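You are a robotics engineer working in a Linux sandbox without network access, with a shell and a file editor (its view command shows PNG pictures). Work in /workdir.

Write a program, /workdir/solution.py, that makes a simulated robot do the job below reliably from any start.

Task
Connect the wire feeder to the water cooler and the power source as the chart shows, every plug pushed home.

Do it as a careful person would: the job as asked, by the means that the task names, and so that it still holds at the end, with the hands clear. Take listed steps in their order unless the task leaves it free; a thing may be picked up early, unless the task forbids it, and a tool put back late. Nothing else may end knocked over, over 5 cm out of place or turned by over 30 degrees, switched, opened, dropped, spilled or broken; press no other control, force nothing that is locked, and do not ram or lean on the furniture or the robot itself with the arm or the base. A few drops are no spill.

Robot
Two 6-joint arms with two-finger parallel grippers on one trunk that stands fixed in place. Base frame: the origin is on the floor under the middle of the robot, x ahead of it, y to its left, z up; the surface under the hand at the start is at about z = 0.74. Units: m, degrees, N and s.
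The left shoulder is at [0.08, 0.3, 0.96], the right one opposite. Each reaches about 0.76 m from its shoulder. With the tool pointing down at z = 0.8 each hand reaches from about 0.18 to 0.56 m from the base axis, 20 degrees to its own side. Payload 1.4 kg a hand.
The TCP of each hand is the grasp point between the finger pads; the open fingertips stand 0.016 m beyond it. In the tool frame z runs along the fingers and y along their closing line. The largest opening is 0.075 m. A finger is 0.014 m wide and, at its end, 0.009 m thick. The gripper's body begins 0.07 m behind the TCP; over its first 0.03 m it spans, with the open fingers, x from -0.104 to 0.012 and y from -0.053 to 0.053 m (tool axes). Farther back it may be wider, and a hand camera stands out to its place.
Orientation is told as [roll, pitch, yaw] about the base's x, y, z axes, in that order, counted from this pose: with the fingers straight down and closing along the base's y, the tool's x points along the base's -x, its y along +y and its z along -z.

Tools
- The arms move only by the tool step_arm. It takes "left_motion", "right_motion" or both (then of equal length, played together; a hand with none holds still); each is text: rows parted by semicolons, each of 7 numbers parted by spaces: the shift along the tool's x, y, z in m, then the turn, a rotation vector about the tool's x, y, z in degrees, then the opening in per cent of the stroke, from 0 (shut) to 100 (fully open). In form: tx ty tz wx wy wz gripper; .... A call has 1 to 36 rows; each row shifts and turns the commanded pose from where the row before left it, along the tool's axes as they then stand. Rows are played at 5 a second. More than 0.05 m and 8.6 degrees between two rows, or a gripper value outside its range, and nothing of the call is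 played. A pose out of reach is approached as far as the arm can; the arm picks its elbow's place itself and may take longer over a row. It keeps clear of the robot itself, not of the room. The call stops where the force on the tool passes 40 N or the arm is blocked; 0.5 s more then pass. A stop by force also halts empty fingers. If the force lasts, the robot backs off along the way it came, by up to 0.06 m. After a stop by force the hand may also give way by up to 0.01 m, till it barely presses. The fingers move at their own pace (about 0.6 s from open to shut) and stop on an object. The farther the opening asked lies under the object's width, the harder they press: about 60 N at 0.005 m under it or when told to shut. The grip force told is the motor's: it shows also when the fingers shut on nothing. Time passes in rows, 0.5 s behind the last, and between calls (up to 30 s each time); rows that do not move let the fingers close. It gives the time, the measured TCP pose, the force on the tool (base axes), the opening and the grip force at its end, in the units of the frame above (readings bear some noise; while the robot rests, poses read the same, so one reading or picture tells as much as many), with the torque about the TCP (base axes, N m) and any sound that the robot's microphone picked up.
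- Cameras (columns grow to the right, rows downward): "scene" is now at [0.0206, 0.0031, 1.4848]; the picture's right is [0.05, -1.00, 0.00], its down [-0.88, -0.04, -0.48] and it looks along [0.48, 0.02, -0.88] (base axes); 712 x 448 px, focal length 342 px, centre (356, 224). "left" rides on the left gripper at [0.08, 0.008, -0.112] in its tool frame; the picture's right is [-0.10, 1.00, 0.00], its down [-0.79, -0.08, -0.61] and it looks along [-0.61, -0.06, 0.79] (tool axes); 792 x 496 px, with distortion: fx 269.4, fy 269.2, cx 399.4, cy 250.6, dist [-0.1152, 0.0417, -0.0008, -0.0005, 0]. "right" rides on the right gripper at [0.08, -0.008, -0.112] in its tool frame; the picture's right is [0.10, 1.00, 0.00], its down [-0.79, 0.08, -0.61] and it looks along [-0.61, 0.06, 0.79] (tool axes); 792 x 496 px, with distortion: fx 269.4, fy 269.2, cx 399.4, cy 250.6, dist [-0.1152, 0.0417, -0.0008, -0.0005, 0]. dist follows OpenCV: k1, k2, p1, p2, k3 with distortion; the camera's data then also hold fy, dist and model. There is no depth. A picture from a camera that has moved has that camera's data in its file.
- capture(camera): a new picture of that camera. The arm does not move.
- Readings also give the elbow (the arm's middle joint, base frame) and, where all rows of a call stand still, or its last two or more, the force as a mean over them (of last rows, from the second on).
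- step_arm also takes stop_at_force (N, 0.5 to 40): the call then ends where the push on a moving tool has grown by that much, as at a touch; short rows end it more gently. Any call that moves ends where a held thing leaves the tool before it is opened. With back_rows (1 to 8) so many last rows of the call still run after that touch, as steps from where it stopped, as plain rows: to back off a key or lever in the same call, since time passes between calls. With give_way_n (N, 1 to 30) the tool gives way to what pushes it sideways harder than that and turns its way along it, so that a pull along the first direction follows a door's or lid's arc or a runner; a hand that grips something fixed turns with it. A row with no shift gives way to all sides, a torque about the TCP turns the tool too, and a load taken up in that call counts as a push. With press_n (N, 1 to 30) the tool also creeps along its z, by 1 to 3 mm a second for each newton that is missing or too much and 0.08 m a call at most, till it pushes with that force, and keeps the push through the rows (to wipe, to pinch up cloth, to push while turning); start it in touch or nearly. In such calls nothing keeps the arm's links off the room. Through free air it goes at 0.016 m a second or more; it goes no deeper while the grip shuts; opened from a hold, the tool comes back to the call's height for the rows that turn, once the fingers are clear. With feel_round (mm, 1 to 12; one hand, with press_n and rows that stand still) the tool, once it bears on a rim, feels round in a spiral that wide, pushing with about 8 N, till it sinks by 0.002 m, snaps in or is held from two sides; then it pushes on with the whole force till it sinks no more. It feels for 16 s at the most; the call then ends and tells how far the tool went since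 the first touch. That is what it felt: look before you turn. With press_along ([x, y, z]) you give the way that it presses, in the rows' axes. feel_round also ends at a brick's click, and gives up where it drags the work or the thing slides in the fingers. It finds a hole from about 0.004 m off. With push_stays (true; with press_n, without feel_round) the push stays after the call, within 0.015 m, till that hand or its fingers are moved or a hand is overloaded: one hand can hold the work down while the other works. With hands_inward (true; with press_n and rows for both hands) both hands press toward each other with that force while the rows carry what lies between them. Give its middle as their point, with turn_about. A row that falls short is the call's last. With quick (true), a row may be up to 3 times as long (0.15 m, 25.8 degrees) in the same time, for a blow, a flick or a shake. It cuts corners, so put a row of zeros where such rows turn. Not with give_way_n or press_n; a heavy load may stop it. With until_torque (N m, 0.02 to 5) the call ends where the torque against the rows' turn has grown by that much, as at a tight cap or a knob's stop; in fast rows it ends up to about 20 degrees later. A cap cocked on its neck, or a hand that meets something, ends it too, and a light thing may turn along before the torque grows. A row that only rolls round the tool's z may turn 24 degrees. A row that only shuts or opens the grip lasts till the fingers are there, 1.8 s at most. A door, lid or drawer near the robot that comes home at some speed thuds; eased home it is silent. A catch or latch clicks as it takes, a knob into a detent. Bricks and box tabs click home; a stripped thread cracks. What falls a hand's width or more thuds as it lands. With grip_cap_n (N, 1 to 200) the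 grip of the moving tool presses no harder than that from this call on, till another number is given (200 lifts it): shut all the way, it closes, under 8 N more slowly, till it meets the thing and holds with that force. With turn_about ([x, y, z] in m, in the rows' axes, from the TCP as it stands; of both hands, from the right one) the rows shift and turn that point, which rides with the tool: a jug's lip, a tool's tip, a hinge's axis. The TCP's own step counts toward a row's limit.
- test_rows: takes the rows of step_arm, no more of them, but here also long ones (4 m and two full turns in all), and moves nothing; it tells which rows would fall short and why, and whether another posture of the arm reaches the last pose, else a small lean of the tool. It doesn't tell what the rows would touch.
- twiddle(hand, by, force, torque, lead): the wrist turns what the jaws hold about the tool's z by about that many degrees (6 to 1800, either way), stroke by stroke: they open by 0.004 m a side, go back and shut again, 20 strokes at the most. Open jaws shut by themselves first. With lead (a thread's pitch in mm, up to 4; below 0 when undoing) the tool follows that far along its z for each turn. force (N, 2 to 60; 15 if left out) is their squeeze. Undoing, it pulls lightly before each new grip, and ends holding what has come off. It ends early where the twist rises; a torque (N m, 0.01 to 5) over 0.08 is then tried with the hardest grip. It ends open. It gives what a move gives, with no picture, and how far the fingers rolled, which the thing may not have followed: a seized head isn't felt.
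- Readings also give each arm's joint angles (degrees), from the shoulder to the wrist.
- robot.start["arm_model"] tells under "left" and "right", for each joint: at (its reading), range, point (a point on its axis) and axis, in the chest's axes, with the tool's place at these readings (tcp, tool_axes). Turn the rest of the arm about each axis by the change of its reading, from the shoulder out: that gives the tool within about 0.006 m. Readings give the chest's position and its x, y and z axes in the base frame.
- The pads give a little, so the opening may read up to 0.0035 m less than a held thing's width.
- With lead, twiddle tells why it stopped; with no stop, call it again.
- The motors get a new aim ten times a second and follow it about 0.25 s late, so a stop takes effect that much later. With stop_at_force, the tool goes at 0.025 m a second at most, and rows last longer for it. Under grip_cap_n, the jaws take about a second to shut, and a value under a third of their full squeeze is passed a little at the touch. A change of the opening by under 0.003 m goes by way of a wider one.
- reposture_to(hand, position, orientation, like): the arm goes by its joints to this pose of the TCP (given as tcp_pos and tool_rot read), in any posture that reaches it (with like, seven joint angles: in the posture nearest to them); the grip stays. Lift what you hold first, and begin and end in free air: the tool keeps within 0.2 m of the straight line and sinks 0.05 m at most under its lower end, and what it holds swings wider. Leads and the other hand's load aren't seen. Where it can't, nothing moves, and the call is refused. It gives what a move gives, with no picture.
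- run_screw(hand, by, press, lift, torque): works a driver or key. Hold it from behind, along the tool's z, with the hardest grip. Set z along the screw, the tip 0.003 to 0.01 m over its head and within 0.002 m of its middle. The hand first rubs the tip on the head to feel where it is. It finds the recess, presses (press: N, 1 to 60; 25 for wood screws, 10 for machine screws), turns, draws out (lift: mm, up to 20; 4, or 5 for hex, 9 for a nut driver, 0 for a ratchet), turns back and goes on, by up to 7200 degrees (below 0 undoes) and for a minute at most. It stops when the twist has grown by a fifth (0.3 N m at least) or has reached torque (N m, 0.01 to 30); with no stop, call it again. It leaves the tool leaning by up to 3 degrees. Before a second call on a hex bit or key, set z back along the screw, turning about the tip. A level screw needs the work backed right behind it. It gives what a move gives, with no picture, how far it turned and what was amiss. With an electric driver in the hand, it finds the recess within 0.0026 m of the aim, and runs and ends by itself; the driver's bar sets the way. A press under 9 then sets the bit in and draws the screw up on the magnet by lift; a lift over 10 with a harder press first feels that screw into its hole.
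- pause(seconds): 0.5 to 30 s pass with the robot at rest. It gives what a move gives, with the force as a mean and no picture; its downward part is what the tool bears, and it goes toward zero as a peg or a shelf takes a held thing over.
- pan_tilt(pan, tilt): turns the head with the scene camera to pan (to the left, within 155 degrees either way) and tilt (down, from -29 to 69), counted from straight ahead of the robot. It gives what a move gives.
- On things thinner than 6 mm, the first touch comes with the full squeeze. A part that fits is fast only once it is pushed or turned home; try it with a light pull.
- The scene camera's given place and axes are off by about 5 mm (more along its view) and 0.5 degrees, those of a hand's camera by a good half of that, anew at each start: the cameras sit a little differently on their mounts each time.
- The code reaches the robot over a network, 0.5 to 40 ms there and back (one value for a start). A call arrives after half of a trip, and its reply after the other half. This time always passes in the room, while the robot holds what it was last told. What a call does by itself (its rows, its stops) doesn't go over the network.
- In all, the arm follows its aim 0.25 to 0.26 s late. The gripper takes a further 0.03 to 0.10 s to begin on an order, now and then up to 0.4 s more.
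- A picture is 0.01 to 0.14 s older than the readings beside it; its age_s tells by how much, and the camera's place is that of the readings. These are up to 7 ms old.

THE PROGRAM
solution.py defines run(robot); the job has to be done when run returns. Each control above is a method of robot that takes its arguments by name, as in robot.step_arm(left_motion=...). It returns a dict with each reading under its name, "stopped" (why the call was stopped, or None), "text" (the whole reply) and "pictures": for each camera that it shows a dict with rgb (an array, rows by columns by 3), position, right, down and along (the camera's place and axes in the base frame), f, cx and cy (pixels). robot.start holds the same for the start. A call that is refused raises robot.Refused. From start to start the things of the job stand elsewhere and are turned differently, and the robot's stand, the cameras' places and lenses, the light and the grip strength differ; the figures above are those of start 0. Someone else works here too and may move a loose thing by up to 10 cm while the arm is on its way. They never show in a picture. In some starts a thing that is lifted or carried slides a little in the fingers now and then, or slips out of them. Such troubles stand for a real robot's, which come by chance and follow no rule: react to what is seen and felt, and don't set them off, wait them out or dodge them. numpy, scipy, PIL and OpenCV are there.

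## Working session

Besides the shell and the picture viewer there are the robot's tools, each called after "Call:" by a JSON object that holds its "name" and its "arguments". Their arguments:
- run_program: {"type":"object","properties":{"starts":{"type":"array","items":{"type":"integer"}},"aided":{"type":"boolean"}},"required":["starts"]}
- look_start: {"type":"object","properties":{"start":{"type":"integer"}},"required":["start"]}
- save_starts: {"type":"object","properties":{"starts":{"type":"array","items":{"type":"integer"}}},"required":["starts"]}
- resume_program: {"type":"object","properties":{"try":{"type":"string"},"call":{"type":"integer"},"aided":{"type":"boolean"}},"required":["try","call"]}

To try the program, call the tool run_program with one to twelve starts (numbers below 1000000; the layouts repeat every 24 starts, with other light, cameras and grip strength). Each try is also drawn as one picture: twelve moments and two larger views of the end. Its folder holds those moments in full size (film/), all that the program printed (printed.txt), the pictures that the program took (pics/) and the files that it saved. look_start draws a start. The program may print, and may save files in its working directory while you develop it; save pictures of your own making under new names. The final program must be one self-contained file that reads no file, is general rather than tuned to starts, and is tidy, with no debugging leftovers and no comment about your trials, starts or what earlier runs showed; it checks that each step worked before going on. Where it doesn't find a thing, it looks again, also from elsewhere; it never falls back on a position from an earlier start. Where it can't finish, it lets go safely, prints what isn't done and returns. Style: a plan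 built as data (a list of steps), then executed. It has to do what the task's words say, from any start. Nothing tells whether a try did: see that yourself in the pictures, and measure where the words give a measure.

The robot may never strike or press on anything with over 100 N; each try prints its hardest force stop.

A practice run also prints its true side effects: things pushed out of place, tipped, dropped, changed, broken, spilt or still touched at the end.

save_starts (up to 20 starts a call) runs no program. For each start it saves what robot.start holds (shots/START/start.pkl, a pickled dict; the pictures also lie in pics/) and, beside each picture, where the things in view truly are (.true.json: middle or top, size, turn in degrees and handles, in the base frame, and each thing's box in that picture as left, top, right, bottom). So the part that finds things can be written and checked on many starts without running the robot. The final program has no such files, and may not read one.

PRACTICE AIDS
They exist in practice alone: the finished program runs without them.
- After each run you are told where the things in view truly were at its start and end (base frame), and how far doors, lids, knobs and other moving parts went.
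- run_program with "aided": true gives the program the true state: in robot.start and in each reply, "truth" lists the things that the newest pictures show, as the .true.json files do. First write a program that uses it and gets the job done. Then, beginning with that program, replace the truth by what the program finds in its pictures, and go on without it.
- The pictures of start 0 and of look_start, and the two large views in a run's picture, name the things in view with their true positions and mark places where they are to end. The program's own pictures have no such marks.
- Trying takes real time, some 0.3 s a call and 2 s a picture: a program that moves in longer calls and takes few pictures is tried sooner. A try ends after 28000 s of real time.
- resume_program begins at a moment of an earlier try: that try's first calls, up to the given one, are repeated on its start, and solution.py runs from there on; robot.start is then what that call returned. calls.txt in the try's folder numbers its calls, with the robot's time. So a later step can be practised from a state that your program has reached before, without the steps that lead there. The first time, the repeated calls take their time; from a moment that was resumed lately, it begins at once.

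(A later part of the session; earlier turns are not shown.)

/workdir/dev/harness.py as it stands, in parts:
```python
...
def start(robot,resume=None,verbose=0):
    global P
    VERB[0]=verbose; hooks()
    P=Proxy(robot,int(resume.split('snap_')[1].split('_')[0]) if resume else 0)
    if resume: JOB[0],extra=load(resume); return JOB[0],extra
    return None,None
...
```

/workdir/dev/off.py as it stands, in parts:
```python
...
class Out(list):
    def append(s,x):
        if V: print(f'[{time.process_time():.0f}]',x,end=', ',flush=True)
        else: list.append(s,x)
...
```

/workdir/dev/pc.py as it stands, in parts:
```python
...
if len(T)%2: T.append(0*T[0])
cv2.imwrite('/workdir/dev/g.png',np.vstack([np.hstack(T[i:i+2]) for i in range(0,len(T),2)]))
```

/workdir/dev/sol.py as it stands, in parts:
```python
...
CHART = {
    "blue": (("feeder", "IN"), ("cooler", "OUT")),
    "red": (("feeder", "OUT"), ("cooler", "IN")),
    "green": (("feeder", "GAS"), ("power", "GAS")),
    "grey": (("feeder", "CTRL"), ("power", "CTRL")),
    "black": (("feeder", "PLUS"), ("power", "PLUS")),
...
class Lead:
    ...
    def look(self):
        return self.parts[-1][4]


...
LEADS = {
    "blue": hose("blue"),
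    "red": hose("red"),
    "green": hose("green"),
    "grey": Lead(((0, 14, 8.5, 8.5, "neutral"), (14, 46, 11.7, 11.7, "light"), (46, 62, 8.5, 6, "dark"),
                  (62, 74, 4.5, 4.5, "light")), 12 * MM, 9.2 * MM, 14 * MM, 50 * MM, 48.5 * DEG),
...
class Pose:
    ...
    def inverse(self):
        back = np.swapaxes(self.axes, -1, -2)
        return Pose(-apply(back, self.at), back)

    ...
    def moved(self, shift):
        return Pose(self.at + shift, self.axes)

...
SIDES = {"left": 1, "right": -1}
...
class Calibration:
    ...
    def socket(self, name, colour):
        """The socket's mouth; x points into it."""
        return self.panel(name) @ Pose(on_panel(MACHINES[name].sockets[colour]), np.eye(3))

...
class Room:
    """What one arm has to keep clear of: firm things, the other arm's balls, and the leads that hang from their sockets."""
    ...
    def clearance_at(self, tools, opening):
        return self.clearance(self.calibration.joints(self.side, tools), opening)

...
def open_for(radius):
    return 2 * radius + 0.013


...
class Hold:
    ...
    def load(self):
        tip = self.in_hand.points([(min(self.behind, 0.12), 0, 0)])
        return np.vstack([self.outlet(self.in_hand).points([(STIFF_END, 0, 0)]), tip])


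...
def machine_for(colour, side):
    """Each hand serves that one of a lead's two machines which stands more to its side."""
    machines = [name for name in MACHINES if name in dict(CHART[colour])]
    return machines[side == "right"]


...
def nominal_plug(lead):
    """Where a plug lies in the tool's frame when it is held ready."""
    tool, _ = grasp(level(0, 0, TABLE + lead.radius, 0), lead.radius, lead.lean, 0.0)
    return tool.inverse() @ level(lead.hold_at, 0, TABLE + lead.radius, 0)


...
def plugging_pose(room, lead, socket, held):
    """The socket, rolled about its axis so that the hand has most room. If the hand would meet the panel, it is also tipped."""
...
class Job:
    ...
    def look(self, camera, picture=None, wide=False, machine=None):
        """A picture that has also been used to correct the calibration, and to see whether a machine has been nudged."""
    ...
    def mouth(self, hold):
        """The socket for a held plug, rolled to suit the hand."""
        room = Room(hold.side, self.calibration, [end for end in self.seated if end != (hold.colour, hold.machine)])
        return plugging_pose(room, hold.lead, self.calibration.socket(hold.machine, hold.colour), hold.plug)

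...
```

Call:
{"name": "run_program", "arguments": {"starts": [120,121,122,123,124,125,126,127,128,129,130,131]}}

```text
start 120: the program ran to its end; ended at 1073 s after 575 calls; force stops 0; side effects: none; picture: runs/045_start120/film.png
truly, at the start (base frame, m): blue hose middle [0.382, 0.149, 0.746]; blue plug middle [0.384, 0.397, 0.749], turned 178.0 degrees; blue plug middle [0.381, -0.099, 0.749], turned 176.0 degrees; red hose middle [0.323, 0.195, 0.746]; red plug middle [0.347, 0.441, 0.749], turned 172.0 degrees; red plug middle [0.299, -0.052, 0.749], turned 173.0 degrees; green hose middle [0.328, -0.118, 0.746]; green plug middle [0.336, 0.13, 0.749], turned 177.0 degrees; green plug middle [0.32, -0.367, 0.749], turned 174.0 degrees; grey lead middle [0.246, -0.133, 0.746]; grey plug middle [0.244, 0.118, 0.752], turned -179.0 degrees; grey plug middle [0.252, -0.384, 0.752], turned 1.0 degrees; black lead middle [0.176, 0.014, 0.748]; black plug middle [0.179, 0.275, 0.753], turned -1.0 degrees; black plug middle [0.174, -0.247, 0.753], turned 180.0 degrees; water cooler middle [0.56, 0.3, 0.861], turned -90.0 degrees
truly, at the end (base frame, m): blue hose middle [0.331, 0.233, 0.788]; blue plug middle [0.425, 0.34, 0.794], turned 92.0 degrees; blue plug middle [0.484, 0.157, 0.795], turned -87.0 degrees; red hose middle [0.33, 0.165, 0.822]; red plug middle [0.425, 0.26, 0.794], turned 90.0 degrees; red plug middle [0.485, 0.102, 0.855], turned -85.0 degrees; green hose middle [0.35, -0.047, 0.792]; green plug middle [0.488, 0.048, 0.795], turned -89.0 degrees; green plug middle [0.461, -0.166, 0.795], turned 75.0 degrees; grey lead middle [0.336, -0.098, 0.84]; grey plug middle [0.483, -0.007, 0.855], turned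 95.0 degrees; grey plug middle [0.439, -0.224, 0.854], turned 75.0 degrees; black lead middle [0.319, -0.151, 0.779]; black plug middle [0.483, -0.062, 0.794], turned 90.0 degrees; black plug middle [0.42, -0.284, 0.794], turned 74.0 degrees; water cooler middle [0.56, 0.3, 0.861], turned -90.0 degrees
Setback: the black lead is not in view and in reach

start 121: the program ran to its end; ended at 1344 s after 656 calls; force stops 2, the hardest at 40 N; side effects: none; picture: runs/045_start121/film.png
truly, at the start (base frame, m): blue hose middle [0.431, 0.104, 0.746]; blue plug middle [0.42, 0.352, 0.749], turned -179.0 degrees; blue plug middle [0.441, -0.144, 0.749], turned 178.0 degrees; red hose middle [0.346, 0.027, 0.746]; red plug middle [0.358, 0.274, 0.749], turned 175.0 degrees; red plug middle [0.334, -0.221, 0.749], turned 176.0 degrees; green hose middle [0.359, -0.133, 0.746]; green plug middle [0.366, 0.115, 0.749], turned 8.0 degrees; green plug middle [0.351, -0.382, 0.749], turned 178.0 degrees; grey lead middle [0.301, -0.054, 0.746]; grey plug middle [0.305, 0.197, 0.752], turned 180.0 degrees; grey plug middle [0.301, -0.305, 0.752], turned 0.0 degrees; black lead middle [0.235, 0.0, 0.748]; black plug middle [0.241, 0.26, 0.753], turned -2.0 degrees; black plug middle [0.229, -0.261, 0.753], turned 179.0 degrees; water cooler middle [0.61, 0.25, 0.861], turned -90.0 degrees
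truly, at the end (base frame, m): blue hose middle [0.358, 0.186, 0.784]; blue plug middle [0.474, 0.29, 0.794], turned 91.0 degrees; blue plug middle [0.491, 0.096, 0.795], turned -88.0 degrees; red hose middle [0.358, 0.117, 0.817]; red plug middle [0.476, 0.21, 0.794], turned 90.0 degrees; red plug middle [0.491, 0.041, 0.855], turned -87.0 degrees; green hose middle [0.359, -0.121, 0.79]; green plug middle [0.492, -0.014, 0.794], turned 91.0 degrees; green plug middle [0.475, -0.23, 0.795], turned -93.0 degrees; grey lead middle [0.354, -0.183, 0.843]; grey plug middle [0.488, -0.069, 0.854], turned 95.0 degrees; grey plug middle [0.471, -0.292, 0.855], turned -89.0 degrees; black lead middle [0.344, -0.239, 0.787]; black plug middle [0.487, -0.124, 0.794], turned 93.0 degrees; black plug middle [0.47, -0.354, 0.795], turned -88.0 degrees; water cooler middle [0.61, 0.25, 0.861], turned -90.0 degrees
Setback: the plug does not hang where it should
Setback: a move was stopped in row 4 (left hand): the force on the tool passed its limit at 40 N (the readings are from after the stop); the commanded pose is now the measured one
Setback: a move was stopped in row 3 (left hand): the force on the tool passed its limit at 40 N (the readings are from after the stop); the commanded pose is now the measured one
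Setback: the plug does not hang where it should

start 122: the program ran to its end; ended at 1201 s after 618 calls; force stops 0; side effects: none; picture: runs/045_start122/film.png
truly, at the start (base frame, m): blue hose middle [0.465, 0.042, 0.746]; blue plug middle [0.466, 0.29, 0.749], turned 2.0 degrees; blue plug middle [0.449, -0.205, 0.749], turned 176.0 degrees; red hose middle [0.342, 0.0, 0.746]; red plug middle [0.368, 0.247, 0.749], turned 169.0 degrees; red plug middle [0.316, -0.247, 0.749], turned 172.0 degrees; green hose middle [0.359, -0.273, 0.746]; green plug middle [0.361, -0.025, 0.749], turned 174.0 degrees; green plug middle [0.357, -0.522, 0.749], turned 178.0 degrees; grey lead middle [0.296, -0.244, 0.746]; grey plug middle [0.3, 0.007, 0.752], turned 180.0 degrees; grey plug middle [0.295, -0.495, 0.752], turned 0.0 degrees; black lead middle [0.258, -0.119, 0.748]; black plug middle [0.278, 0.142, 0.753], turned -5.0 degrees; black plug middle [0.238, -0.379, 0.753], turned 176.0 degrees; water cooler middle [0.602, 0.133, 0.861], turned -89.0 degrees
truly, at the end (base frame, m): blue hose middle [0.34, 0.079, 0.781]; blue plug middle [0.466, 0.17, 0.794], turned 90.0 degrees; blue plug middle [0.467, -0.005, 0.795], turned -87.0 degrees; red hose middle [0.339, 0.011, 0.815]; red plug middle [0.468, 0.091, 0.794], turned 91.0 degrees; red plug middle [0.466, -0.06, 0.855], turned -89.0 degrees; green hose middle [0.348, -0.227, 0.795]; green plug middle [0.466, -0.114, 0.795], turned -91.0 degrees; green plug middle [0.476, -0.339, 0.795], turned 83.0 degrees; grey lead middle [0.337, -0.282, 0.844]; grey plug middle [0.46, -0.17, 0.854], turned 90.0 degrees; grey plug middle [0.464, -0.4, 0.855], turned 85.0 degrees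; black lead middle [0.322, -0.337, 0.785]; black plug middle [0.457, -0.225, 0.794], turned 90.0 degrees; black plug middle [0.454, -0.461, 0.794], turned 80.0 degrees
Setback: the plug did not find the socket

start 123: the simulator could not run this start; take another

start 124: the program ran to its end; ended at 1315 s after 637 calls; force stops 0; side effects: hook green lead b on the floor; hook green lead a is still touched; picture: runs/045_start124/film.png
truly, at the start (base frame, m): blue hose middle [0.468, 0.068, 0.75]; blue plug middle [0.424, 0.312, 0.749], turned 7.0 degrees; blue plug middle [0.517, -0.175, 0.749], turned -163.0 degrees; red hose middle [0.386, -0.005, 0.746]; red plug middle [0.367, 0.242, 0.749], turned 0.0 degrees; red plug middle [0.439, -0.246, 0.749], turned -161.0 degrees; green hose middle [0.474, -0.195, 0.746]; green plug middle [0.503, 0.052, 0.749], turned 173.0 degrees; green plug middle [0.458, -0.443, 0.749], turned -2.0 degrees; grey lead middle [0.361, -0.237, 0.746]; grey plug middle [0.343, 0.013, 0.752], turned -176.0 degrees; grey plug middle [0.384, -0.488, 0.752], turned 5.0 degrees; black lead middle [0.288, -0.149, 0.748]; black plug middle [0.301, 0.112, 0.753], turned -3.0 degrees; black plug middle [0.275, -0.41, 0.753], turned 177.0 degrees; water cooler middle [0.66, 0.2, 0.861], turned -90.0 degrees
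truly, at the end (base frame, m): blue hose middle [0.4, 0.135, 0.782]; blue plug middle [0.525, 0.24, 0.794], turned 91.0 degrees; blue plug middle [0.523, 0.035, 0.795], turned -87.0 degrees; red hose middle [0.398, 0.066, 0.816]; red plug middle [0.526, 0.16, 0.795], turned 91.0 degrees; red plug middle [0.522, -0.02, 0.855], turned -88.0 degrees; grey lead middle [0.391, -0.235, 0.839]; grey plug middle [0.52, -0.129, 0.854], turned -94.0 degrees; grey plug middle [0.515, -0.35, 0.855], turned 79.0 degrees; black lead middle [0.377, -0.281, 0.781]; black plug middle [0.519, -0.184, 0.795], turned 90.0 degrees; black plug middle [0.502, -0.41, 0.794], turned 119.0 degrees
Setback: the plug has slid in the fingers
Setback: the plug has slid in the fingers
Setback: the fingers did not close on it alone
Setback: a move was stopped in row 29 (left hand): the held thing left the tool; the commanded pose is now the measured one
The green lead has slipped, and the left hand gives it up.
Setback: the green lead is not in view and in reach
Setback: the green lead is not in view and in reach
Setback: the green lead is not in view and in reach
Setback: the green lead is not in view and in reach
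Setback: the green lead is not in view and in reach
Setback: the green lead is not in view and in reach
Not done: the green lead is not in GAS of the feeder.
Not done: the green lead is not in GAS of the power.

start 125: the program ran to its end; ended at 1117 s after 578 calls; force stops 0; side effects: none; picture: runs/045_start125/film.png
truly, at the start (base frame, m): blue hose middle [0.42, 0.037, 0.748]; blue plug middle [0.403, 0.284, 0.749], turned 4.0 degrees; blue plug middle [0.428, -0.211, 0.749], turned -179.0 degrees; red hose middle [0.317, 0.017, 0.746]; red plug middle [0.308, 0.265, 0.749], turned 177.0 degrees; red plug middle [0.325, -0.231, 0.749], turned -180.0 degrees; green hose middle [0.411, -0.127, 0.746]; green plug middle [0.462, 0.116, 0.749], turned 165.0 degrees; green plug middle [0.38, -0.373, 0.749], turned 176.0 degrees; grey lead middle [0.308, -0.217, 0.746]; grey plug middle [0.293, 0.034, 0.752], turned -176.0 degrees; grey plug middle [0.326, -0.467, 0.752], turned 4.0 degrees; black lead middle [0.248, -0.134, 0.748]; black plug middle [0.248, 0.127, 0.753], turned 0.0 degrees; black plug middle [0.248, -0.395, 0.753], turned -180.0 degrees; water cooler middle [0.607, 0.188, 0.861], turned -91.0 degrees
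truly, at the end (base frame, m): blue hose middle [0.349, 0.133, 0.782]; blue plug middle [0.473, 0.229, 0.794], turned 90.0 degrees; blue plug middle [0.476, 0.045, 0.795], turned -88.0 degrees; red hose middle [0.347, 0.065, 0.814]; red plug middle [0.471, 0.149, 0.794], turned 89.0 degrees; red plug middle [0.476, -0.01, 0.855], turned 12.0 degrees; green hose middle [0.364, -0.158, 0.789]; green plug middle [0.476, -0.065, 0.794], turned 73.0 degrees; green plug middle [0.503, -0.267, 0.795], turned 75.0 degrees; grey lead middle [0.349, -0.214, 0.837]; grey plug middle [0.471, -0.12, 0.855], turned -92.0 degrees; grey plug middle [0.48, -0.324, 0.854], turned 74.0 degrees; black lead middle [0.328, -0.264, 0.784]; black plug middle [0.469, -0.175, 0.794], turned 87.0 degrees; black plug middle [0.46, -0.384, 0.795], turned 75.0 degrees; water cooler middle [0.607, 0.188, 0.861], turned -91.0 degrees
Setback: a move was stopped in row 18 (left hand): the held thing left the tool; the commanded pose is now the measured one
The green lead has slipped, and the left hand gives it up.
Setback: the hanging plug is out of reach

start 126: the simulator could not run this start; take another

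start 127: the program ran to its end; ended at 1401 s after 669 calls; force stops 0; side effects: none; picture: runs/045_start127/film.png
truly, at the start (base frame, m): blue hose middle [0.455, 0.242, 0.746]; blue plug middle [0.426, 0.488, 0.749], turned 180.0 degrees; blue plug middle [0.484, -0.005, 0.749], turned -175.0 degrees; red hose middle [0.392, 0.086, 0.746]; red plug middle [0.379, 0.333, 0.749], turned 177.0 degrees; red plug middle [0.404, -0.162, 0.749], turned -179.0 degrees; green hose middle [0.454, -0.12, 0.746]; green plug middle [0.425, 0.127, 0.749], turned -179.0 degrees; green plug middle [0.483, -0.367, 0.749], turned -175.0 degrees; grey lead middle [0.339, -0.104, 0.746]; grey plug middle [0.345, 0.147, 0.752], turned 179.0 degrees; grey plug middle [0.337, -0.355, 0.752], turned -1.0 degrees; black lead middle [0.288, -0.027, 0.748]; black plug middle [0.287, 0.235, 0.753], turned 0.0 degrees; black plug middle [0.288, -0.288, 0.753], turned -180.0 degrees; water cooler middle [0.679, 0.292, 0.861], turned -93.0 degrees
truly, at the end (base frame, m): blue hose middle [0.415, 0.248, 0.782]; blue plug middle [0.547, 0.339, 0.794], turned 88.0 degrees; blue plug middle [0.532, 0.148, 0.795], turned -92.0 degrees; red hose middle [0.41, 0.178, 0.814]; red plug middle [0.543, 0.259, 0.794], turned 88.0 degrees; red plug middle [0.529, 0.093, 0.855], turned -91.0 degrees; green hose middle [0.397, -0.071, 0.791]; green plug middle [0.528, 0.039, 0.794], turned 89.0 degrees; green plug middle [0.513, -0.184, 0.795], turned -88.0 degrees; grey lead middle [0.391, -0.132, 0.846]; grey plug middle [0.519, -0.016, 0.854], turned 89.0 degrees; grey plug middle [0.509, -0.246, 0.856], turned -91.0 degrees; black lead middle [0.38, -0.189, 0.785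]; black plug middle [0.515, -0.072, 0.794], turned 89.0 degrees; black plug middle [0.51, -0.308, 0.794], turned 89.0 degrees
Setback: the plug has slid in the fingers
Setback: the plug did not click home
Setback: the plug did not click home
Setback: the cable lies on the hand that holds it
Setback: the plug has slid in the fingers
Setback: the fingers did not close on it alone

start 128: the program ran to its end; ended at 979 s after 554 calls; force stops 0; side effects: none; picture: runs/045_start128/film.png
truly, at the start (base frame, m): blue hose middle [0.489, 0.124, 0.746]; blue plug middle [0.488, 0.372, 0.749], turned 178.0 degrees; blue plug middle [0.491, -0.124, 0.749], turned 177.0 degrees; red hose middle [0.413, 0.049, 0.746]; red plug middle [0.425, 0.297, 0.749], turned -3.0 degrees; red plug middle [0.4, -0.198, 0.749], turned 176.0 degrees; green hose middle [0.397, -0.024, 0.751]; green plug middle [0.321, 0.212, 0.749], turned 16.0 degrees; green plug middle [0.48, -0.258, 0.749], turned -158.0 degrees; grey lead middle [0.384, -0.138, 0.753]; grey plug middle [0.448, 0.106, 0.752], turned -16.0 degrees; grey plug middle [0.314, -0.379, 0.752], turned 166.0 degrees; black lead middle [0.292, 0.038, 0.748]; black plug middle [0.275, 0.299, 0.753], turned 3.0 degrees; black plug middle [0.308, -0.222, 0.753], turned -176.0 degrees; water cooler middle [0.658, 0.29, 0.861], turned -86.0 degrees
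truly, at the end (base frame, m): blue hose middle [0.386, 0.228, 0.78]; blue plug middle [0.52, 0.321, 0.794], turned 94.0 degrees; blue plug middle [0.505, 0.141, 0.795], turned -88.0 degrees; red hose middle [0.389, 0.158, 0.81]; red plug middle [0.526, 0.242, 0.794], turned 93.0 degrees; red plug middle [0.505, 0.085, 0.855], turned -86.0 degrees; green hose middle [0.409, -0.084, 0.792]; green plug middle [0.506, 0.031, 0.794], turned -88.0 degrees; green plug middle [0.56, -0.188, 0.795], turned 84.0 degrees; grey lead middle [0.402, -0.135, 0.834]; grey plug middle [0.501, -0.024, 0.855], turned 90.0 degrees; grey plug middle [0.548, -0.249, 0.855], turned 87.0 degrees; black lead middle [0.385, -0.197, 0.786]; black plug middle [0.499, -0.079, 0.794], turned 90.0 degrees; black plug middle [0.539, -0.311, 0.795], turned 84.0 degrees

start 129: the program ran to its end; ended at 1159 s after 609 calls; force stops 0; side effects: none; picture: runs/045_start129/film.png
truly, at the start (base frame, m): blue hose middle [0.403, 0.211, 0.746]; blue plug middle [0.375, 0.458, 0.749], turned -175.0 degrees; blue plug middle [0.43, -0.035, 0.749], turned -178.0 degrees; red hose middle [0.327, 0.077, 0.746]; red plug middle [0.302, 0.323, 0.749], turned -180.0 degrees; red plug middle [0.352, -0.17, 0.749], turned -176.0 degrees; green hose middle [0.371, -0.18, 0.746]; green plug middle [0.371, 0.068, 0.749], turned 174.0 degrees; green plug middle [0.37, -0.429, 0.749], turned 178.0 degrees; grey lead middle [0.3, -0.117, 0.746]; grey plug middle [0.298, 0.134, 0.752], turned -179.0 degrees; grey plug middle [0.306, -0.368, 0.752], turned 1.0 degrees; black lead middle [0.247, -0.131, 0.748]; black plug middle [0.246, 0.13, 0.753], turned 0.0 degrees; black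 plug middle [0.248, -0.392, 0.753], turned -180.0 degrees; water cooler middle [0.61, 0.25, 0.861], turned -90.0 degrees
truly, at the end (base frame, m): blue hose middle [0.348, 0.189, 0.78]; blue plug middle [0.475, 0.29, 0.794], turned 89.0 degrees; blue plug middle [0.469, 0.096, 0.795], turned 75.0 degrees; red hose middle [0.347, 0.119, 0.813]; red plug middle [0.476, 0.21, 0.794], turned 90.0 degrees; red plug middle [0.471, 0.041, 0.855], turned -85.0 degrees; green hose middle [0.365, -0.12, 0.791]; green plug middle [0.475, -0.013, 0.794], turned 92.0 degrees; green plug middle [0.505, -0.227, 0.795], turned 77.0 degrees; grey lead middle [0.355, -0.162, 0.829]; grey plug middle [0.473, -0.069, 0.855], turned 92.0 degrees; grey plug middle [0.485, -0.285, 0.854], turned -104.0 degrees; black lead middle [0.335, -0.226, 0.784]; black plug middle [0.473, -0.124, 0.794], turned 91.0 degrees; black plug middle [0.469, -0.346, 0.795], turned 77.0 degrees; water cooler middle [0.61, 0.25, 0.861], turned -90.0 degrees
Setback: the plug did not click home
Setback: the plug has slid in the fingers

start 130: the program ran to its end; ended at 1181 s after 588 calls; force stops 0; side effects: none; picture: runs/045_start130/film.png
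truly, at the start (base frame, m): blue hose middle [0.453, -0.247, 0.748]; blue plug middle [0.506, -0.005, 0.749], turned 168.0 degrees; blue plug middle [0.407, -0.491, 0.749], turned -11.0 degrees; red hose middle [0.351, -0.001, 0.749]; red plug middle [0.389, 0.243, 0.749], turned -3.0 degrees; red plug middle [0.272, -0.234, 0.753], turned 162.0 degrees; green hose middle [0.453, -0.166, 0.746]; green plug middle [0.425, 0.08, 0.749], turned 5.0 degrees; green plug middle [0.49, -0.412, 0.749], turned -173.0 degrees; grey lead middle [0.368, -0.087, 0.746]; grey plug middle [0.341, 0.162, 0.752], turned -178.0 degrees; grey plug middle [0.394, -0.336, 0.752], turned 0.0 degrees; black lead middle [0.291, -0.192, 0.748]; black plug middle [0.293, 0.069, 0.753], turned -179.0 degrees; black plug middle [0.29, -0.453, 0.753], turned -180.0 degrees; water cooler middle [0.66, 0.2, 0.861], turned -90.0 degrees
truly, at the end (base frame, m): blue hose middle [0.394, 0.141, 0.773]; blue plug middle [0.525, 0.24, 0.794], turned -89.0 degrees; blue plug middle [0.508, 0.042, 0.795], turned 90.0 degrees; red hose middle [0.391, 0.072, 0.81]; red plug middle [0.525, 0.16, 0.794], turned 89.0 degrees; red plug middle [0.507, -0.014, 0.854], turned -81.0 degrees; green hose middle [0.402, -0.183, 0.793]; green plug middle [0.508, -0.068, 0.794], turned 90.0 degrees; green plug middle [0.543, -0.286, 0.795], turned -93.0 degrees; grey lead middle [0.394, -0.24, 0.843]; grey plug middle [0.502, -0.123, 0.854], turned 90.0 degrees; grey plug middle [0.535, -0.348, 0.854], turned -78.0 degrees; black lead middle [0.382, -0.298, 0.785]; black plug middle [0.5, -0.179, 0.794], turned 90.0 degrees; black plug middle [0.53, -0.41, 0.794], turned 86.0 degrees
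Setback: a move was stopped in row 18 (left hand): the held thing left the tool; the commanded pose is now the measured one
The blue lead has slipped, and the left hand gives it up.
Setback: a move was stopped in row 7 (left hand): the held thing left the tool; the commanded pose is now the measured one
The blue lead has slipped, and the left hand gives it up.

start 131: the program ran to its end; ended at 1039 s after 549 calls; force stops 0; side effects: none; picture: runs/045_start131/film.png
truly, at the start (base frame, m): blue hose middle [0.52, 0.126, 0.746]; blue plug middle [0.541, 0.373, 0.749], turned -4.0 degrees; blue plug middle [0.495, -0.121, 0.749], turned 174.0 degrees; red hose middle [0.429, -0.042, 0.747]; red plug middle [0.381, 0.201, 0.749], turned -169.0 degrees; red plug middle [0.486, -0.283, 0.749], turned 5.0 degrees; green hose middle [0.477, -0.118, 0.746]; green plug middle [0.506, 0.128, 0.749], turned 173.0 degrees; green plug middle [0.448, -0.365, 0.749], turned -6.0 degrees; grey lead middle [0.351, -0.172, 0.746]; grey plug middle [0.351, 0.079, 0.752], turned -180.0 degrees; grey plug middle [0.354, -0.423, 0.752], turned 0.0 degrees; black lead middle [0.289, -0.169, 0.748]; black plug middle [0.277, 0.091, 0.753], turned 2.0 degrees; black plug middle [0.3, -0.43, 0.753], turned -177.0 degrees; water cooler middle [0.66, 0.2, 0.861], turned -90.0 degrees
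truly, at the end (base frame, m): blue hose middle [0.399, 0.137, 0.781]; blue plug middle [0.524, 0.24, 0.794], turned 92.0 degrees; blue plug middle [0.522, 0.045, 0.795], turned -86.0 degrees; red hose middle [0.399, 0.067, 0.813]; red plug middle [0.525, 0.16, 0.794], turned 91.0 degrees; red plug middle [0.524, -0.01, 0.855], turned -83.0 degrees; green hose middle [0.399, -0.167, 0.791]; green plug middle [0.528, -0.065, 0.794], turned 98.0 degrees; green plug middle [0.523, -0.267, 0.795], turned -92.0 degrees; grey lead middle [0.393, -0.226, 0.84]; grey plug middle [0.525, -0.121, 0.854], turned 93.0 degrees; grey plug middle [0.515, -0.329, 0.856], turned 106.0 degrees; black lead middle [0.382, -0.281, 0.785]; black plug middle [0.526, -0.175, 0.795], turned 94.0 degrees; black plug middle [0.509, -0.391, 0.794], turned 88.0 degrees
```

```bash
cd /workdir; ls runs/045_start124 runs/045_start124/film; python3 - <<'E'
import cv2,glob,numpy as np
ims=[]
for s in (120,121,122,125,127,128,129,130,131):
    f=sorted(glob.glob(f'runs/045_start{s}/film/*.png'))[-1]; im=cv2.imread(f); h,w=im.shape[:2]
    im=cv2.resize(im[20:330,100:620],(520,310)); cv2.putText(im,str(s),(5,300),0,0.8,(0,255,255),2); ims.append(im)
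cv2.imwrite('dev/g.png',np.vstack([np.hstack(ims[i:i+3]) for i in (0,3,6)]))
E
```

```text
runs/045_start124:
calls.txt
film
film.png
pics
printed.txt
solution.py

runs/045_start124/film:
00_0s.png
01_44s.png
02_120s.png
03_190s.png
04_301s.png
05_425s.png
06_570s.png
07_707s.png
08_789s.png
09_977s.png
10_1211s.png
11_1315s.png
```

View /workdir/dev/g.png

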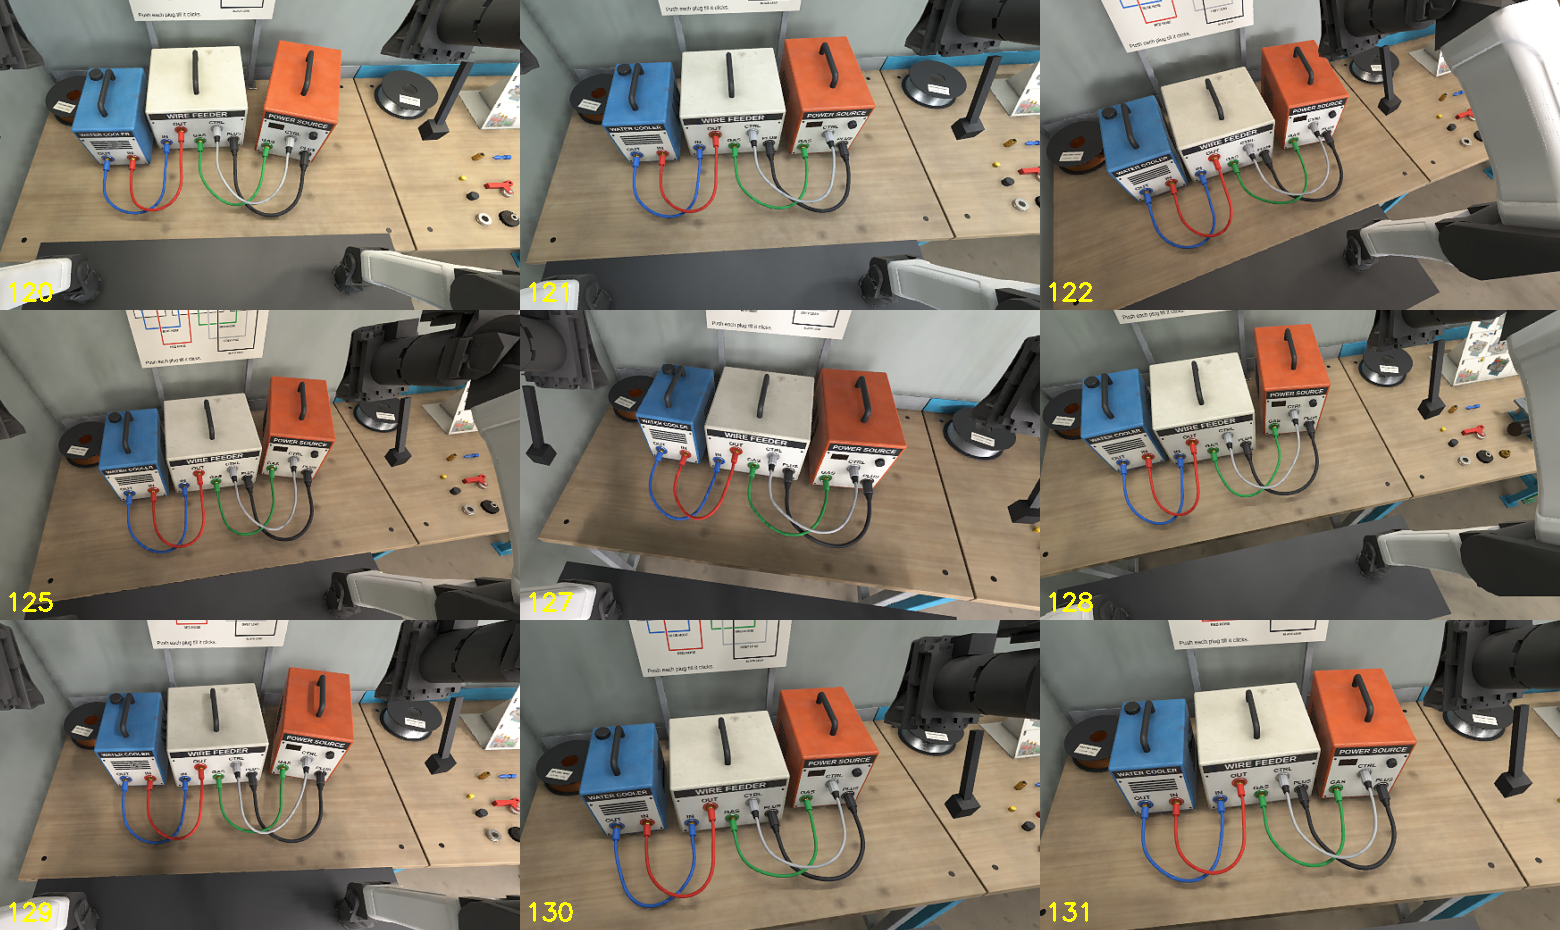

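```bash
cd /workdir; cat runs/045_start124/calls.txt | awk '{printf "%s ",$0; if (NR%8==0) print ""}' | sed 's/ s step_arm/s/g; s/ s capture/c/g; s/ s pause/p/g' | awk '$2+0>330 && $2+0<640' | head -30; ls runs/045_start124/pics | grep scene | tr '\n' ' '; head -c 600 runs/045_start124/pics/004_scene.json
```

```text
193 339.4s 194 344.4s 195 349.0s 196 349.0c 197 350.9s 198 351.0c 199 352.6s 200 355.0s 
201 355.9s 202 356.8s 203 357.8s 204 358.7s 205 359.7s 206 360.6s 207 361.9s 208 364.7s 
209 366.1s 210 367.4s 211 368.1s 212 368.9s 213 369.6s 214 370.4s 215 371.7s 216 373.1s 
217 373.8s 218 375.7s 219 377.3s 220 378.2s 221 382.1s 222 385.1s 223 385.1c 224 387.0s 
225 387.1c 226 388.8s 227 389.7s 228 390.6s 229 393.0s 230 393.9s 231 394.9s 232 395.8s 
233 396.8s 234 397.7s 235 398.6s 236 400.0s 237 402.8s 238 404.1s 239 405.2s 240 406.0s 
241 406.7s 242 407.5s 243 408.2s 244 409.2s 245 410.3s 246 411.2s 247 413.1s 248 414.2s 
249 415.2s 250 418.4s 251 418.4c 252 425.4c 253 433.9s 254 433.9c 255 436.3s 256 438.5s 
257 439.7s 258 440.9s 259 442.0s 260 443.1s 261 446.6s 262 446.6c 263 455.0s 264 455.0c 
265 457.2s 266 459.3s 267 460.5s 268 461.9s 269 470.6s 270 471.8s 271 474.8s 272 474.8c 
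273 480.5s 274 480.5c 275 484.9s 276 489.7s 277 489.7c 278 494.2s 279 494.3c 280 499.9s 
281 499.9c 282 504.3s 283 509.1s 284 509.1c 285 513.5s 286 513.5c 287 519.0s 288 519.1c 
289 523.5s 290 528.3s 291 528.4c 292 532.7s 293 532.7c 294 539.0c 295 546.5s 296 546.5c 
297 548.7s 298 550.8s 299 552.0s 300 553.1s 301 561.9s 302 569.8s 303 575.0s 304 575.0c 
305 578.4p 306 578.4c 307 581.1s 308 581.1c 309 583.1s 310 583.2c 311 585.1s 312 585.1c 
313 589.3s 314 590.2s 315 591.1s 316 592.5s 317 594.0s 318 598.0s 319 603.3s 320 604.4s 
321 605.5s 322 607.3s 323 607.3c 324 610.8p 325 610.8c 326 614.2p 327 614.2c 328 617.7p 
329 617.7c 330 621.1p 331 621.2c 332 624.6p 333 624.6c 334 627.5s 335 627.5c 336 629.6s 
337 629.7c 338 631.6s 339 631.6c 340 635.7s 341 636.7s 342 637.6s 343 639.0s 344 640.5s 
000_scene.json 000_scene.png 004_scene.json 004_scene.png 013_scene.json 013_scene.png 014_scene.json 014_scene.png 288_scene.json 288_scene.png 289_scene.json 289_scene.png 299_scene.json 299_scene.png 310_scene.json 310_scene.png 317_scene.json 317_scene.png 324_scene.json 324_scene.png 331_scene.json 331_scene.png 332_scene.json 332_scene.png 446_scene.json 446_scene.png 453_scene.json 453_scene.png 460_scene.json 460_scene.png 569_scene.json 569_scene.png 669_scene.json 669_scene.png 676_scene.json 676_scene.png 683_scene.json 683_scene.png {"position": [0.013, -0.0205, 1.4811], "right": [-0.3288, -0.9444, 0.0], "down": [-0.8541, 0.2973, -0.4268], "along": [0.4031, -0.1403, -0.9044], "f": 289.9, "cx": 356.0, "cy": 224.0, "age_s": 0.115}
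```

View /workdir/runs/045_start124/film.png

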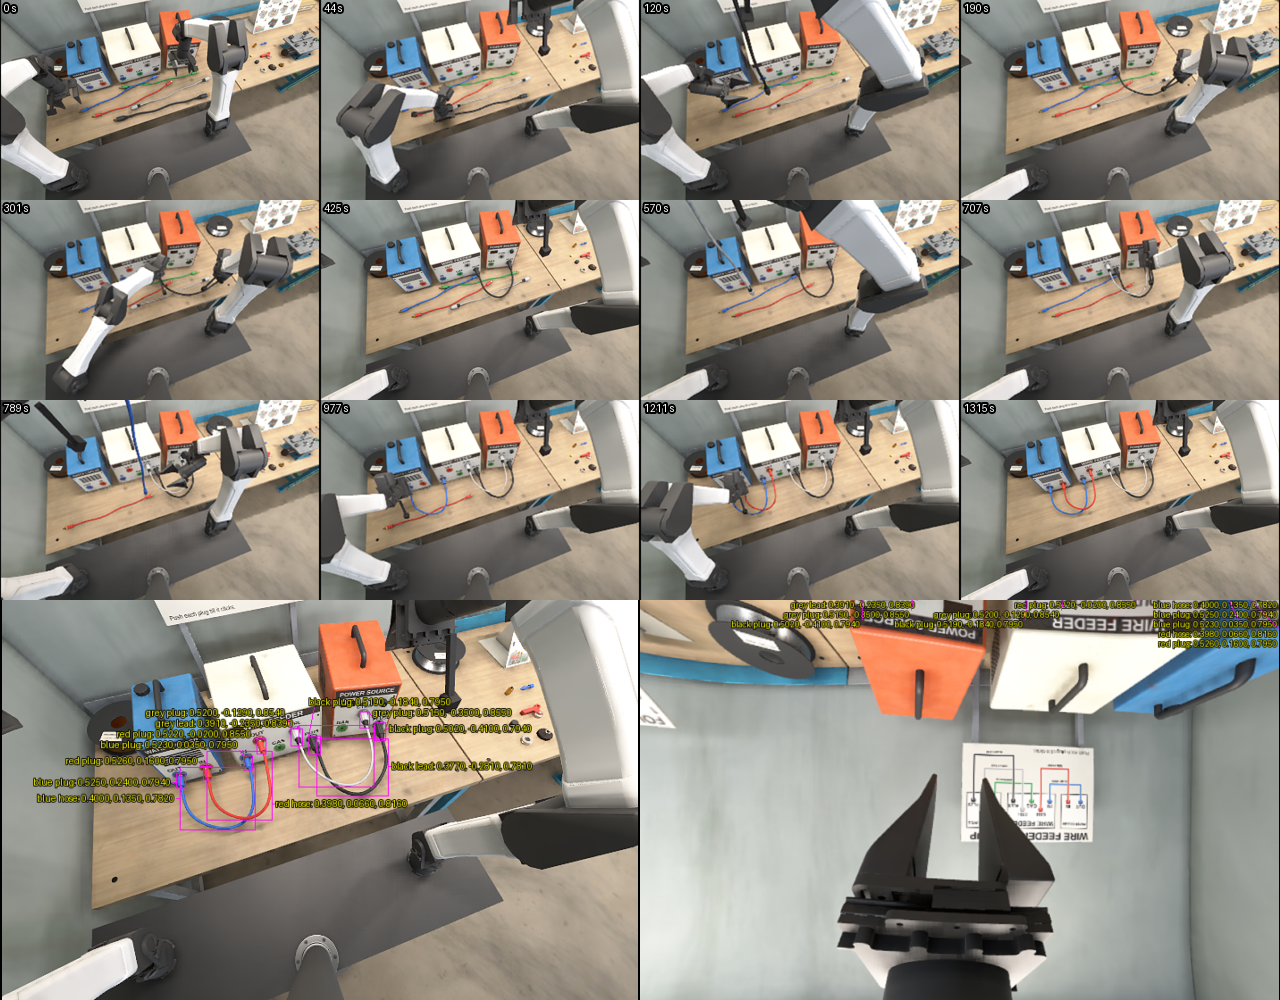

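```bash
cd /workdir; for f in runs/0[23]*/log.txt; do if grep -q 'has slipped' $f; then echo "$f: $(grep -B4 'left the tool' $f | grep -E 'carry|!!.*left the' | sed 's/!! Setback: a move was stopped in//; s/: the held.*//' | tr '\n' ' ' | cut -c1-330) => $(grep -c 'Not done' $f) notdone"; fi; done 2>/dev/null | tail -22; grep -l 'left the tool' runs/*/printed.txt | tr '\n' ' '
```

```text
runs/024_start0/log.txt: [194 480s] carry L 22/+44@90 h7 [195 484s]  row 14 (left hand)  => 0 notdone
runs/024_start1/log.txt:  => 0 notdone
runs/024_start19/log.txt: [386 693s]  row 3 (right hand)  => 0 notdone
runs/024_start5/log.txt: [267 554s] carry R 21/-39@-90 h7 L 21/-0@90 h7 [268 559s]  row 7 (right hand) [277 576s] carry R 23/-48@-100 h7 L 15/-3@80 h7 [278 583s]  row 15 (right hand)  => 0 notdone
runs/024_start7/log.txt: [139 274s] carry L 8/+0@0 h6 R 24/-30@-70 h7 [140 276s]  row 1 (left hand)  => 0 notdone
runs/027_start10/log.txt: [145 294s] carry L 8/+0@0 h7 R 20/-34@-90 h7 [146 298s]  row 10 (left hand)  => 0 notdone
runs/027_start11/log.txt: [110 199s] carry L 15/+16@95 h53 r-75 [111 205s]  row 22 (left hand) [397 739s] carry L 15/+27@98 h53 r-75 [398 743s]  row 10 (left hand)  => 0 notdone
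runs/027_start20/log.txt: [347 668s] carry L 21/+28@90 h53 r-75 [348 673s]  row 6 (left hand)  => 0 notdone
runs/027_start5/log.txt:  => 0 notdone
runs/030_start2/log.txt: [608 1091s] carry L 11/+46@81 h7 [609 1093s]  row 1 (left hand)  => 0 notdone
runs/030_start5/log.txt:  => 0 notdone
runs/033_start48/log.txt: [651 1183s]  row 3 (left hand)  => 0 notdone
runs/033_start49/log.txt: [355 626s] carry L 18/+48@89 h7 [356 630s]  row 11 (left hand)  => 0 notdone
runs/034_start55/log.txt: [226 372s] carry L 17/+13@78 h53 r-60 [227 375s]  row 1 (left hand)  => 0 notdone
runs/034_start56/log.txt:  => 0 notdone
runs/034_start58/log.txt: [362 618s] carry L 7/+21@60 h53 r-120 [363 622s]  row 7 (left hand)  => 2 notdone
runs/034_start59/log.txt: [219 433s] carry L 23/+27@57 h42 dip-20 r-45 R 25/-9@-48 h42 r45 [220 435s]  row 5 (left hand)  => 0 notdone
runs/035_start63/log.txt: [179 327s] carry L 25/+26@91 h42 r-60 R 24/-11@-44 h42 r45 [180 331s] carry R 8/+16@-14 h64 dip-60 r30 L 17/+17@-179 h19 dip60 [181 336s]  row 1 (left hand) [379 668s] carry L 19/+45@89 h7 [380 670s]  row 1 (left hand) [489 857s] carry L 15/+45@76 h53 r-60 [490 861s]  row 4 (left hand)  => 0 notdone
runs/035_start64/log.txt: [575 1002s] carry L 23/+26@58 h42 dip-20 r-45 R 24/-10@-47 h42 r45 [576 1006s]  row 16 (left hand)  => 0 notdone
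runs/039_start66/log.txt: [470 860s] carry L 5/+22@45 h53 r-75 [471 865s]  row 5 (left hand)  => 0 notdone
runs/039_start67/log.txt: [358 608s] carry L 13/+26@59 h53 r-60 [359 615s]  row 19 (left hand)  => 0 notdone
runs/039_start72/log.txt:  => 0 notdone
runs/045_start124/printed.txt runs/045_start125/printed.txt runs/045_start130/printed.txt 
```

```bash
cd /workdir/dev; cat > reach.py <<'E'
import sys,pickle; sys.path.insert(0,'/workdir/dev')
import sol; from sol import *
np.set_printoptions(precision=3,suppress=True,linewidth=200)
class R:
    Refused=Exception
    def __init__(s,n): s.start=pickle.load(open(f'/workdir/shots/{n}/start.pkl','rb'))
def job(n):
    j=Job(R(n)); p=j.robot.start['pictures']; j.look('scene',p['scene']); j.arms=[s for s in SIDES if j.look(s,p[s],wide=True).anchored]; return j
if __name__=='__main__':
  for n in map(int,sys.argv[1:]):
    j=job(n); C=j.calibration; out=[]
    if len(sys.argv)<3: print(j.arms,C.state[:9])
    for colour,lead in LEADS.items():
        for m,_ in CHART[colour]:
            for side in SIDES:
                if len(sys.argv)>2 and machine_for(colour,side)!=m: continue
                room=Room(side,C,[]); held=nominal_plug(lead); mouth=plugging_pose(room,lead,C.socket(m,colour),held)
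                g=min(room.clearance_at(mouth.moved(d*mouth.ahead)@held.inverse(),o) for d,o in ((lead.pin,open_for(lead.radius)),(-0.04,2*lead.radius)))
                out.append(f'{colour[:3]}/{m[0]}{side[0].upper()} {g*1e3:.0f}')
    print(n,' '.join(out))
E
python3 reach.py 12; python3 reach.py $(seq 0 23)
```

```text
['right'] [0.275 0.53  0.798 0.446 0.348 0.786 0.653 0.16  0.651]
12 blu/fL 9 blu/fR -1021 blu/cL -21 blu/cR -1021 red/fL 18 red/fR -1021 red/cL -10 red/cR -1021 gre/fL 9 gre/fR -1021 gre/pL 9 gre/pR -1021 gre/fL 17 gre/fR -1021 gre/pL 8 gre/pR -1021 bla/fL 10 bla/fR -1021 bla/pL 10 bla/pR -1021
0 blu/fR 9 blu/cL 9 red/fR 18 red/cL 9 gre/fL 9 gre/pR 9 gre/fL 17 gre/pR 8 bla/fL 10 bla/pR 8
1 blu/fR 9 blu/cL 9 red/fR 18 red/cL 9 gre/fL 9 gre/pR 9 gre/fL 17 gre/pR 8 bla/fL 10 bla/pR 8
2 blu/fR 9 blu/cL 9 red/fR 18 red/cL 9 gre/fL 9 gre/pR 9 gre/fL 17 gre/pR 8 bla/fL 10 bla/pR 8
3 blu/fR 9 blu/cL 9 red/fR 18 red/cL 9 gre/fL 9 gre/pR 6 gre/fL 17 gre/pR 8 bla/fL 10 bla/pR 8
4 blu/fR 9 blu/cL 9 red/fR 18 red/cL 9 gre/fL 9 gre/pR 9 gre/fL 17 gre/pR 8 bla/fL 10 bla/pR 8
5 blu/fR 9 blu/cL 9 red/fR 18 red/cL 9 gre/fL 9 gre/pR 9 gre/fL 17 gre/pR 8 bla/fL 10 bla/pR 8
6 blu/fR 9 blu/cL 9 red/fR 18 red/cL 9 gre/fL 9 gre/pR 9 gre/fL 17 gre/pR 8 bla/fL 10 bla/pR 8
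7 blu/fR 9 blu/cL 9 red/fR 18 red/cL 9 gre/fL 9 gre/pR 9 gre/fL 17 gre/pR 8 bla/fL 10 bla/pR 8
8 blu/fR 9 blu/cL 9 red/fR 18 red/cL 9 gre/fL 9 gre/pR 9 gre/fL 17 gre/pR 8 bla/fL 10 bla/pR 8
9 blu/fR 9 blu/cL 9 red/fR 18 red/cL 9 gre/fL 9 gre/pR 9 gre/fL 17 gre/pR 8 bla/fL 10 bla/pR 8
10 blu/fR 9 blu/cL 9 red/fR 18 red/cL 9 gre/fL 9 gre/pR 9 gre/fL 17 gre/pR 8 bla/fL 10 bla/pR 8
11 blu/fR 9 blu/cL 9 red/fR 18 red/cL 9 gre/fL 9 gre/pR 9 gre/fL 17 gre/pR 8 bla/fL 10 bla/pR 8
12 blu/fR -1021 blu/cL -21 red/fR -1021 red/cL -10 gre/fL 9 gre/pR -1021 gre/fL 17 gre/pR -1021 bla/fL 10 bla/pR -1021
13 blu/fR 9 blu/cL 9 red/fR 18 red/cL 9 gre/fL 9 gre/pR 9 gre/fL 17 gre/pR 8 bla/fL 10 bla/pR 8
14 blu/fR 9 blu/cL 9 red/fR 18 red/cL 9 gre/fL 9 gre/pR 9 gre/fL 17 gre/pR 8 bla/fL 10 bla/pR 8
15 blu/fR 9 blu/cL 9 red/fR 18 red/cL 9 gre/fL 9 gre/pR 9 gre/fL 17 gre/pR 8 bla/fL 10 bla/pR 8
16 blu/fR 9 blu/cL 9 red/fR 18 red/cL 9 gre/fL 9 gre/pR 9 gre/fL 17 gre/pR 8 bla/fL 10 bla/pR 8
17 blu/fR 9 blu/cL 9 red/fR 18 red/cL 9 gre/fL 9 gre/pR 9 gre/fL 17 gre/pR 8 bla/fL 10 bla/pR 8
18 blu/fR 9 blu/cL 9 red/fR 18 red/cL 9 gre/fL 9 gre/pR 9 gre/fL 17 gre/pR 8 bla/fL 10 bla/pR 8
19 blu/fR 9 blu/cL 9 red/fR 18 red/cL 9 gre/fL 9 gre/pR 9 gre/fL 17 gre/pR 8 bla/fL 10 bla/pR 8
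20 blu/fR 9 blu/cL 9 red/fR 18 red/cL 9 gre/fL 9 gre/pR 9 gre/fL 17 gre/pR 8 bla/fL 10 bla/pR 8
21 blu/fR 9 blu/cL 9 red/fR 18 red/cL 9 gre/fL 9 gre/pR 9 gre/fL 17 gre/pR 8 bla/fL 10 bla/pR 8
22 blu/fR 8 blu/cL 9 red/fR 18 red/cL 9 gre/fL 9 gre/pR 9 gre/fL 17 gre/pR 8 bla/fL 10 bla/pR 8
23 blu/fR 9 blu/cL 9 red/fR 18 red/cL 9 gre/fL 9 gre/pR 9 gre/fL 14 gre/pR 8 bla/fL 10 bla/pR 8
```

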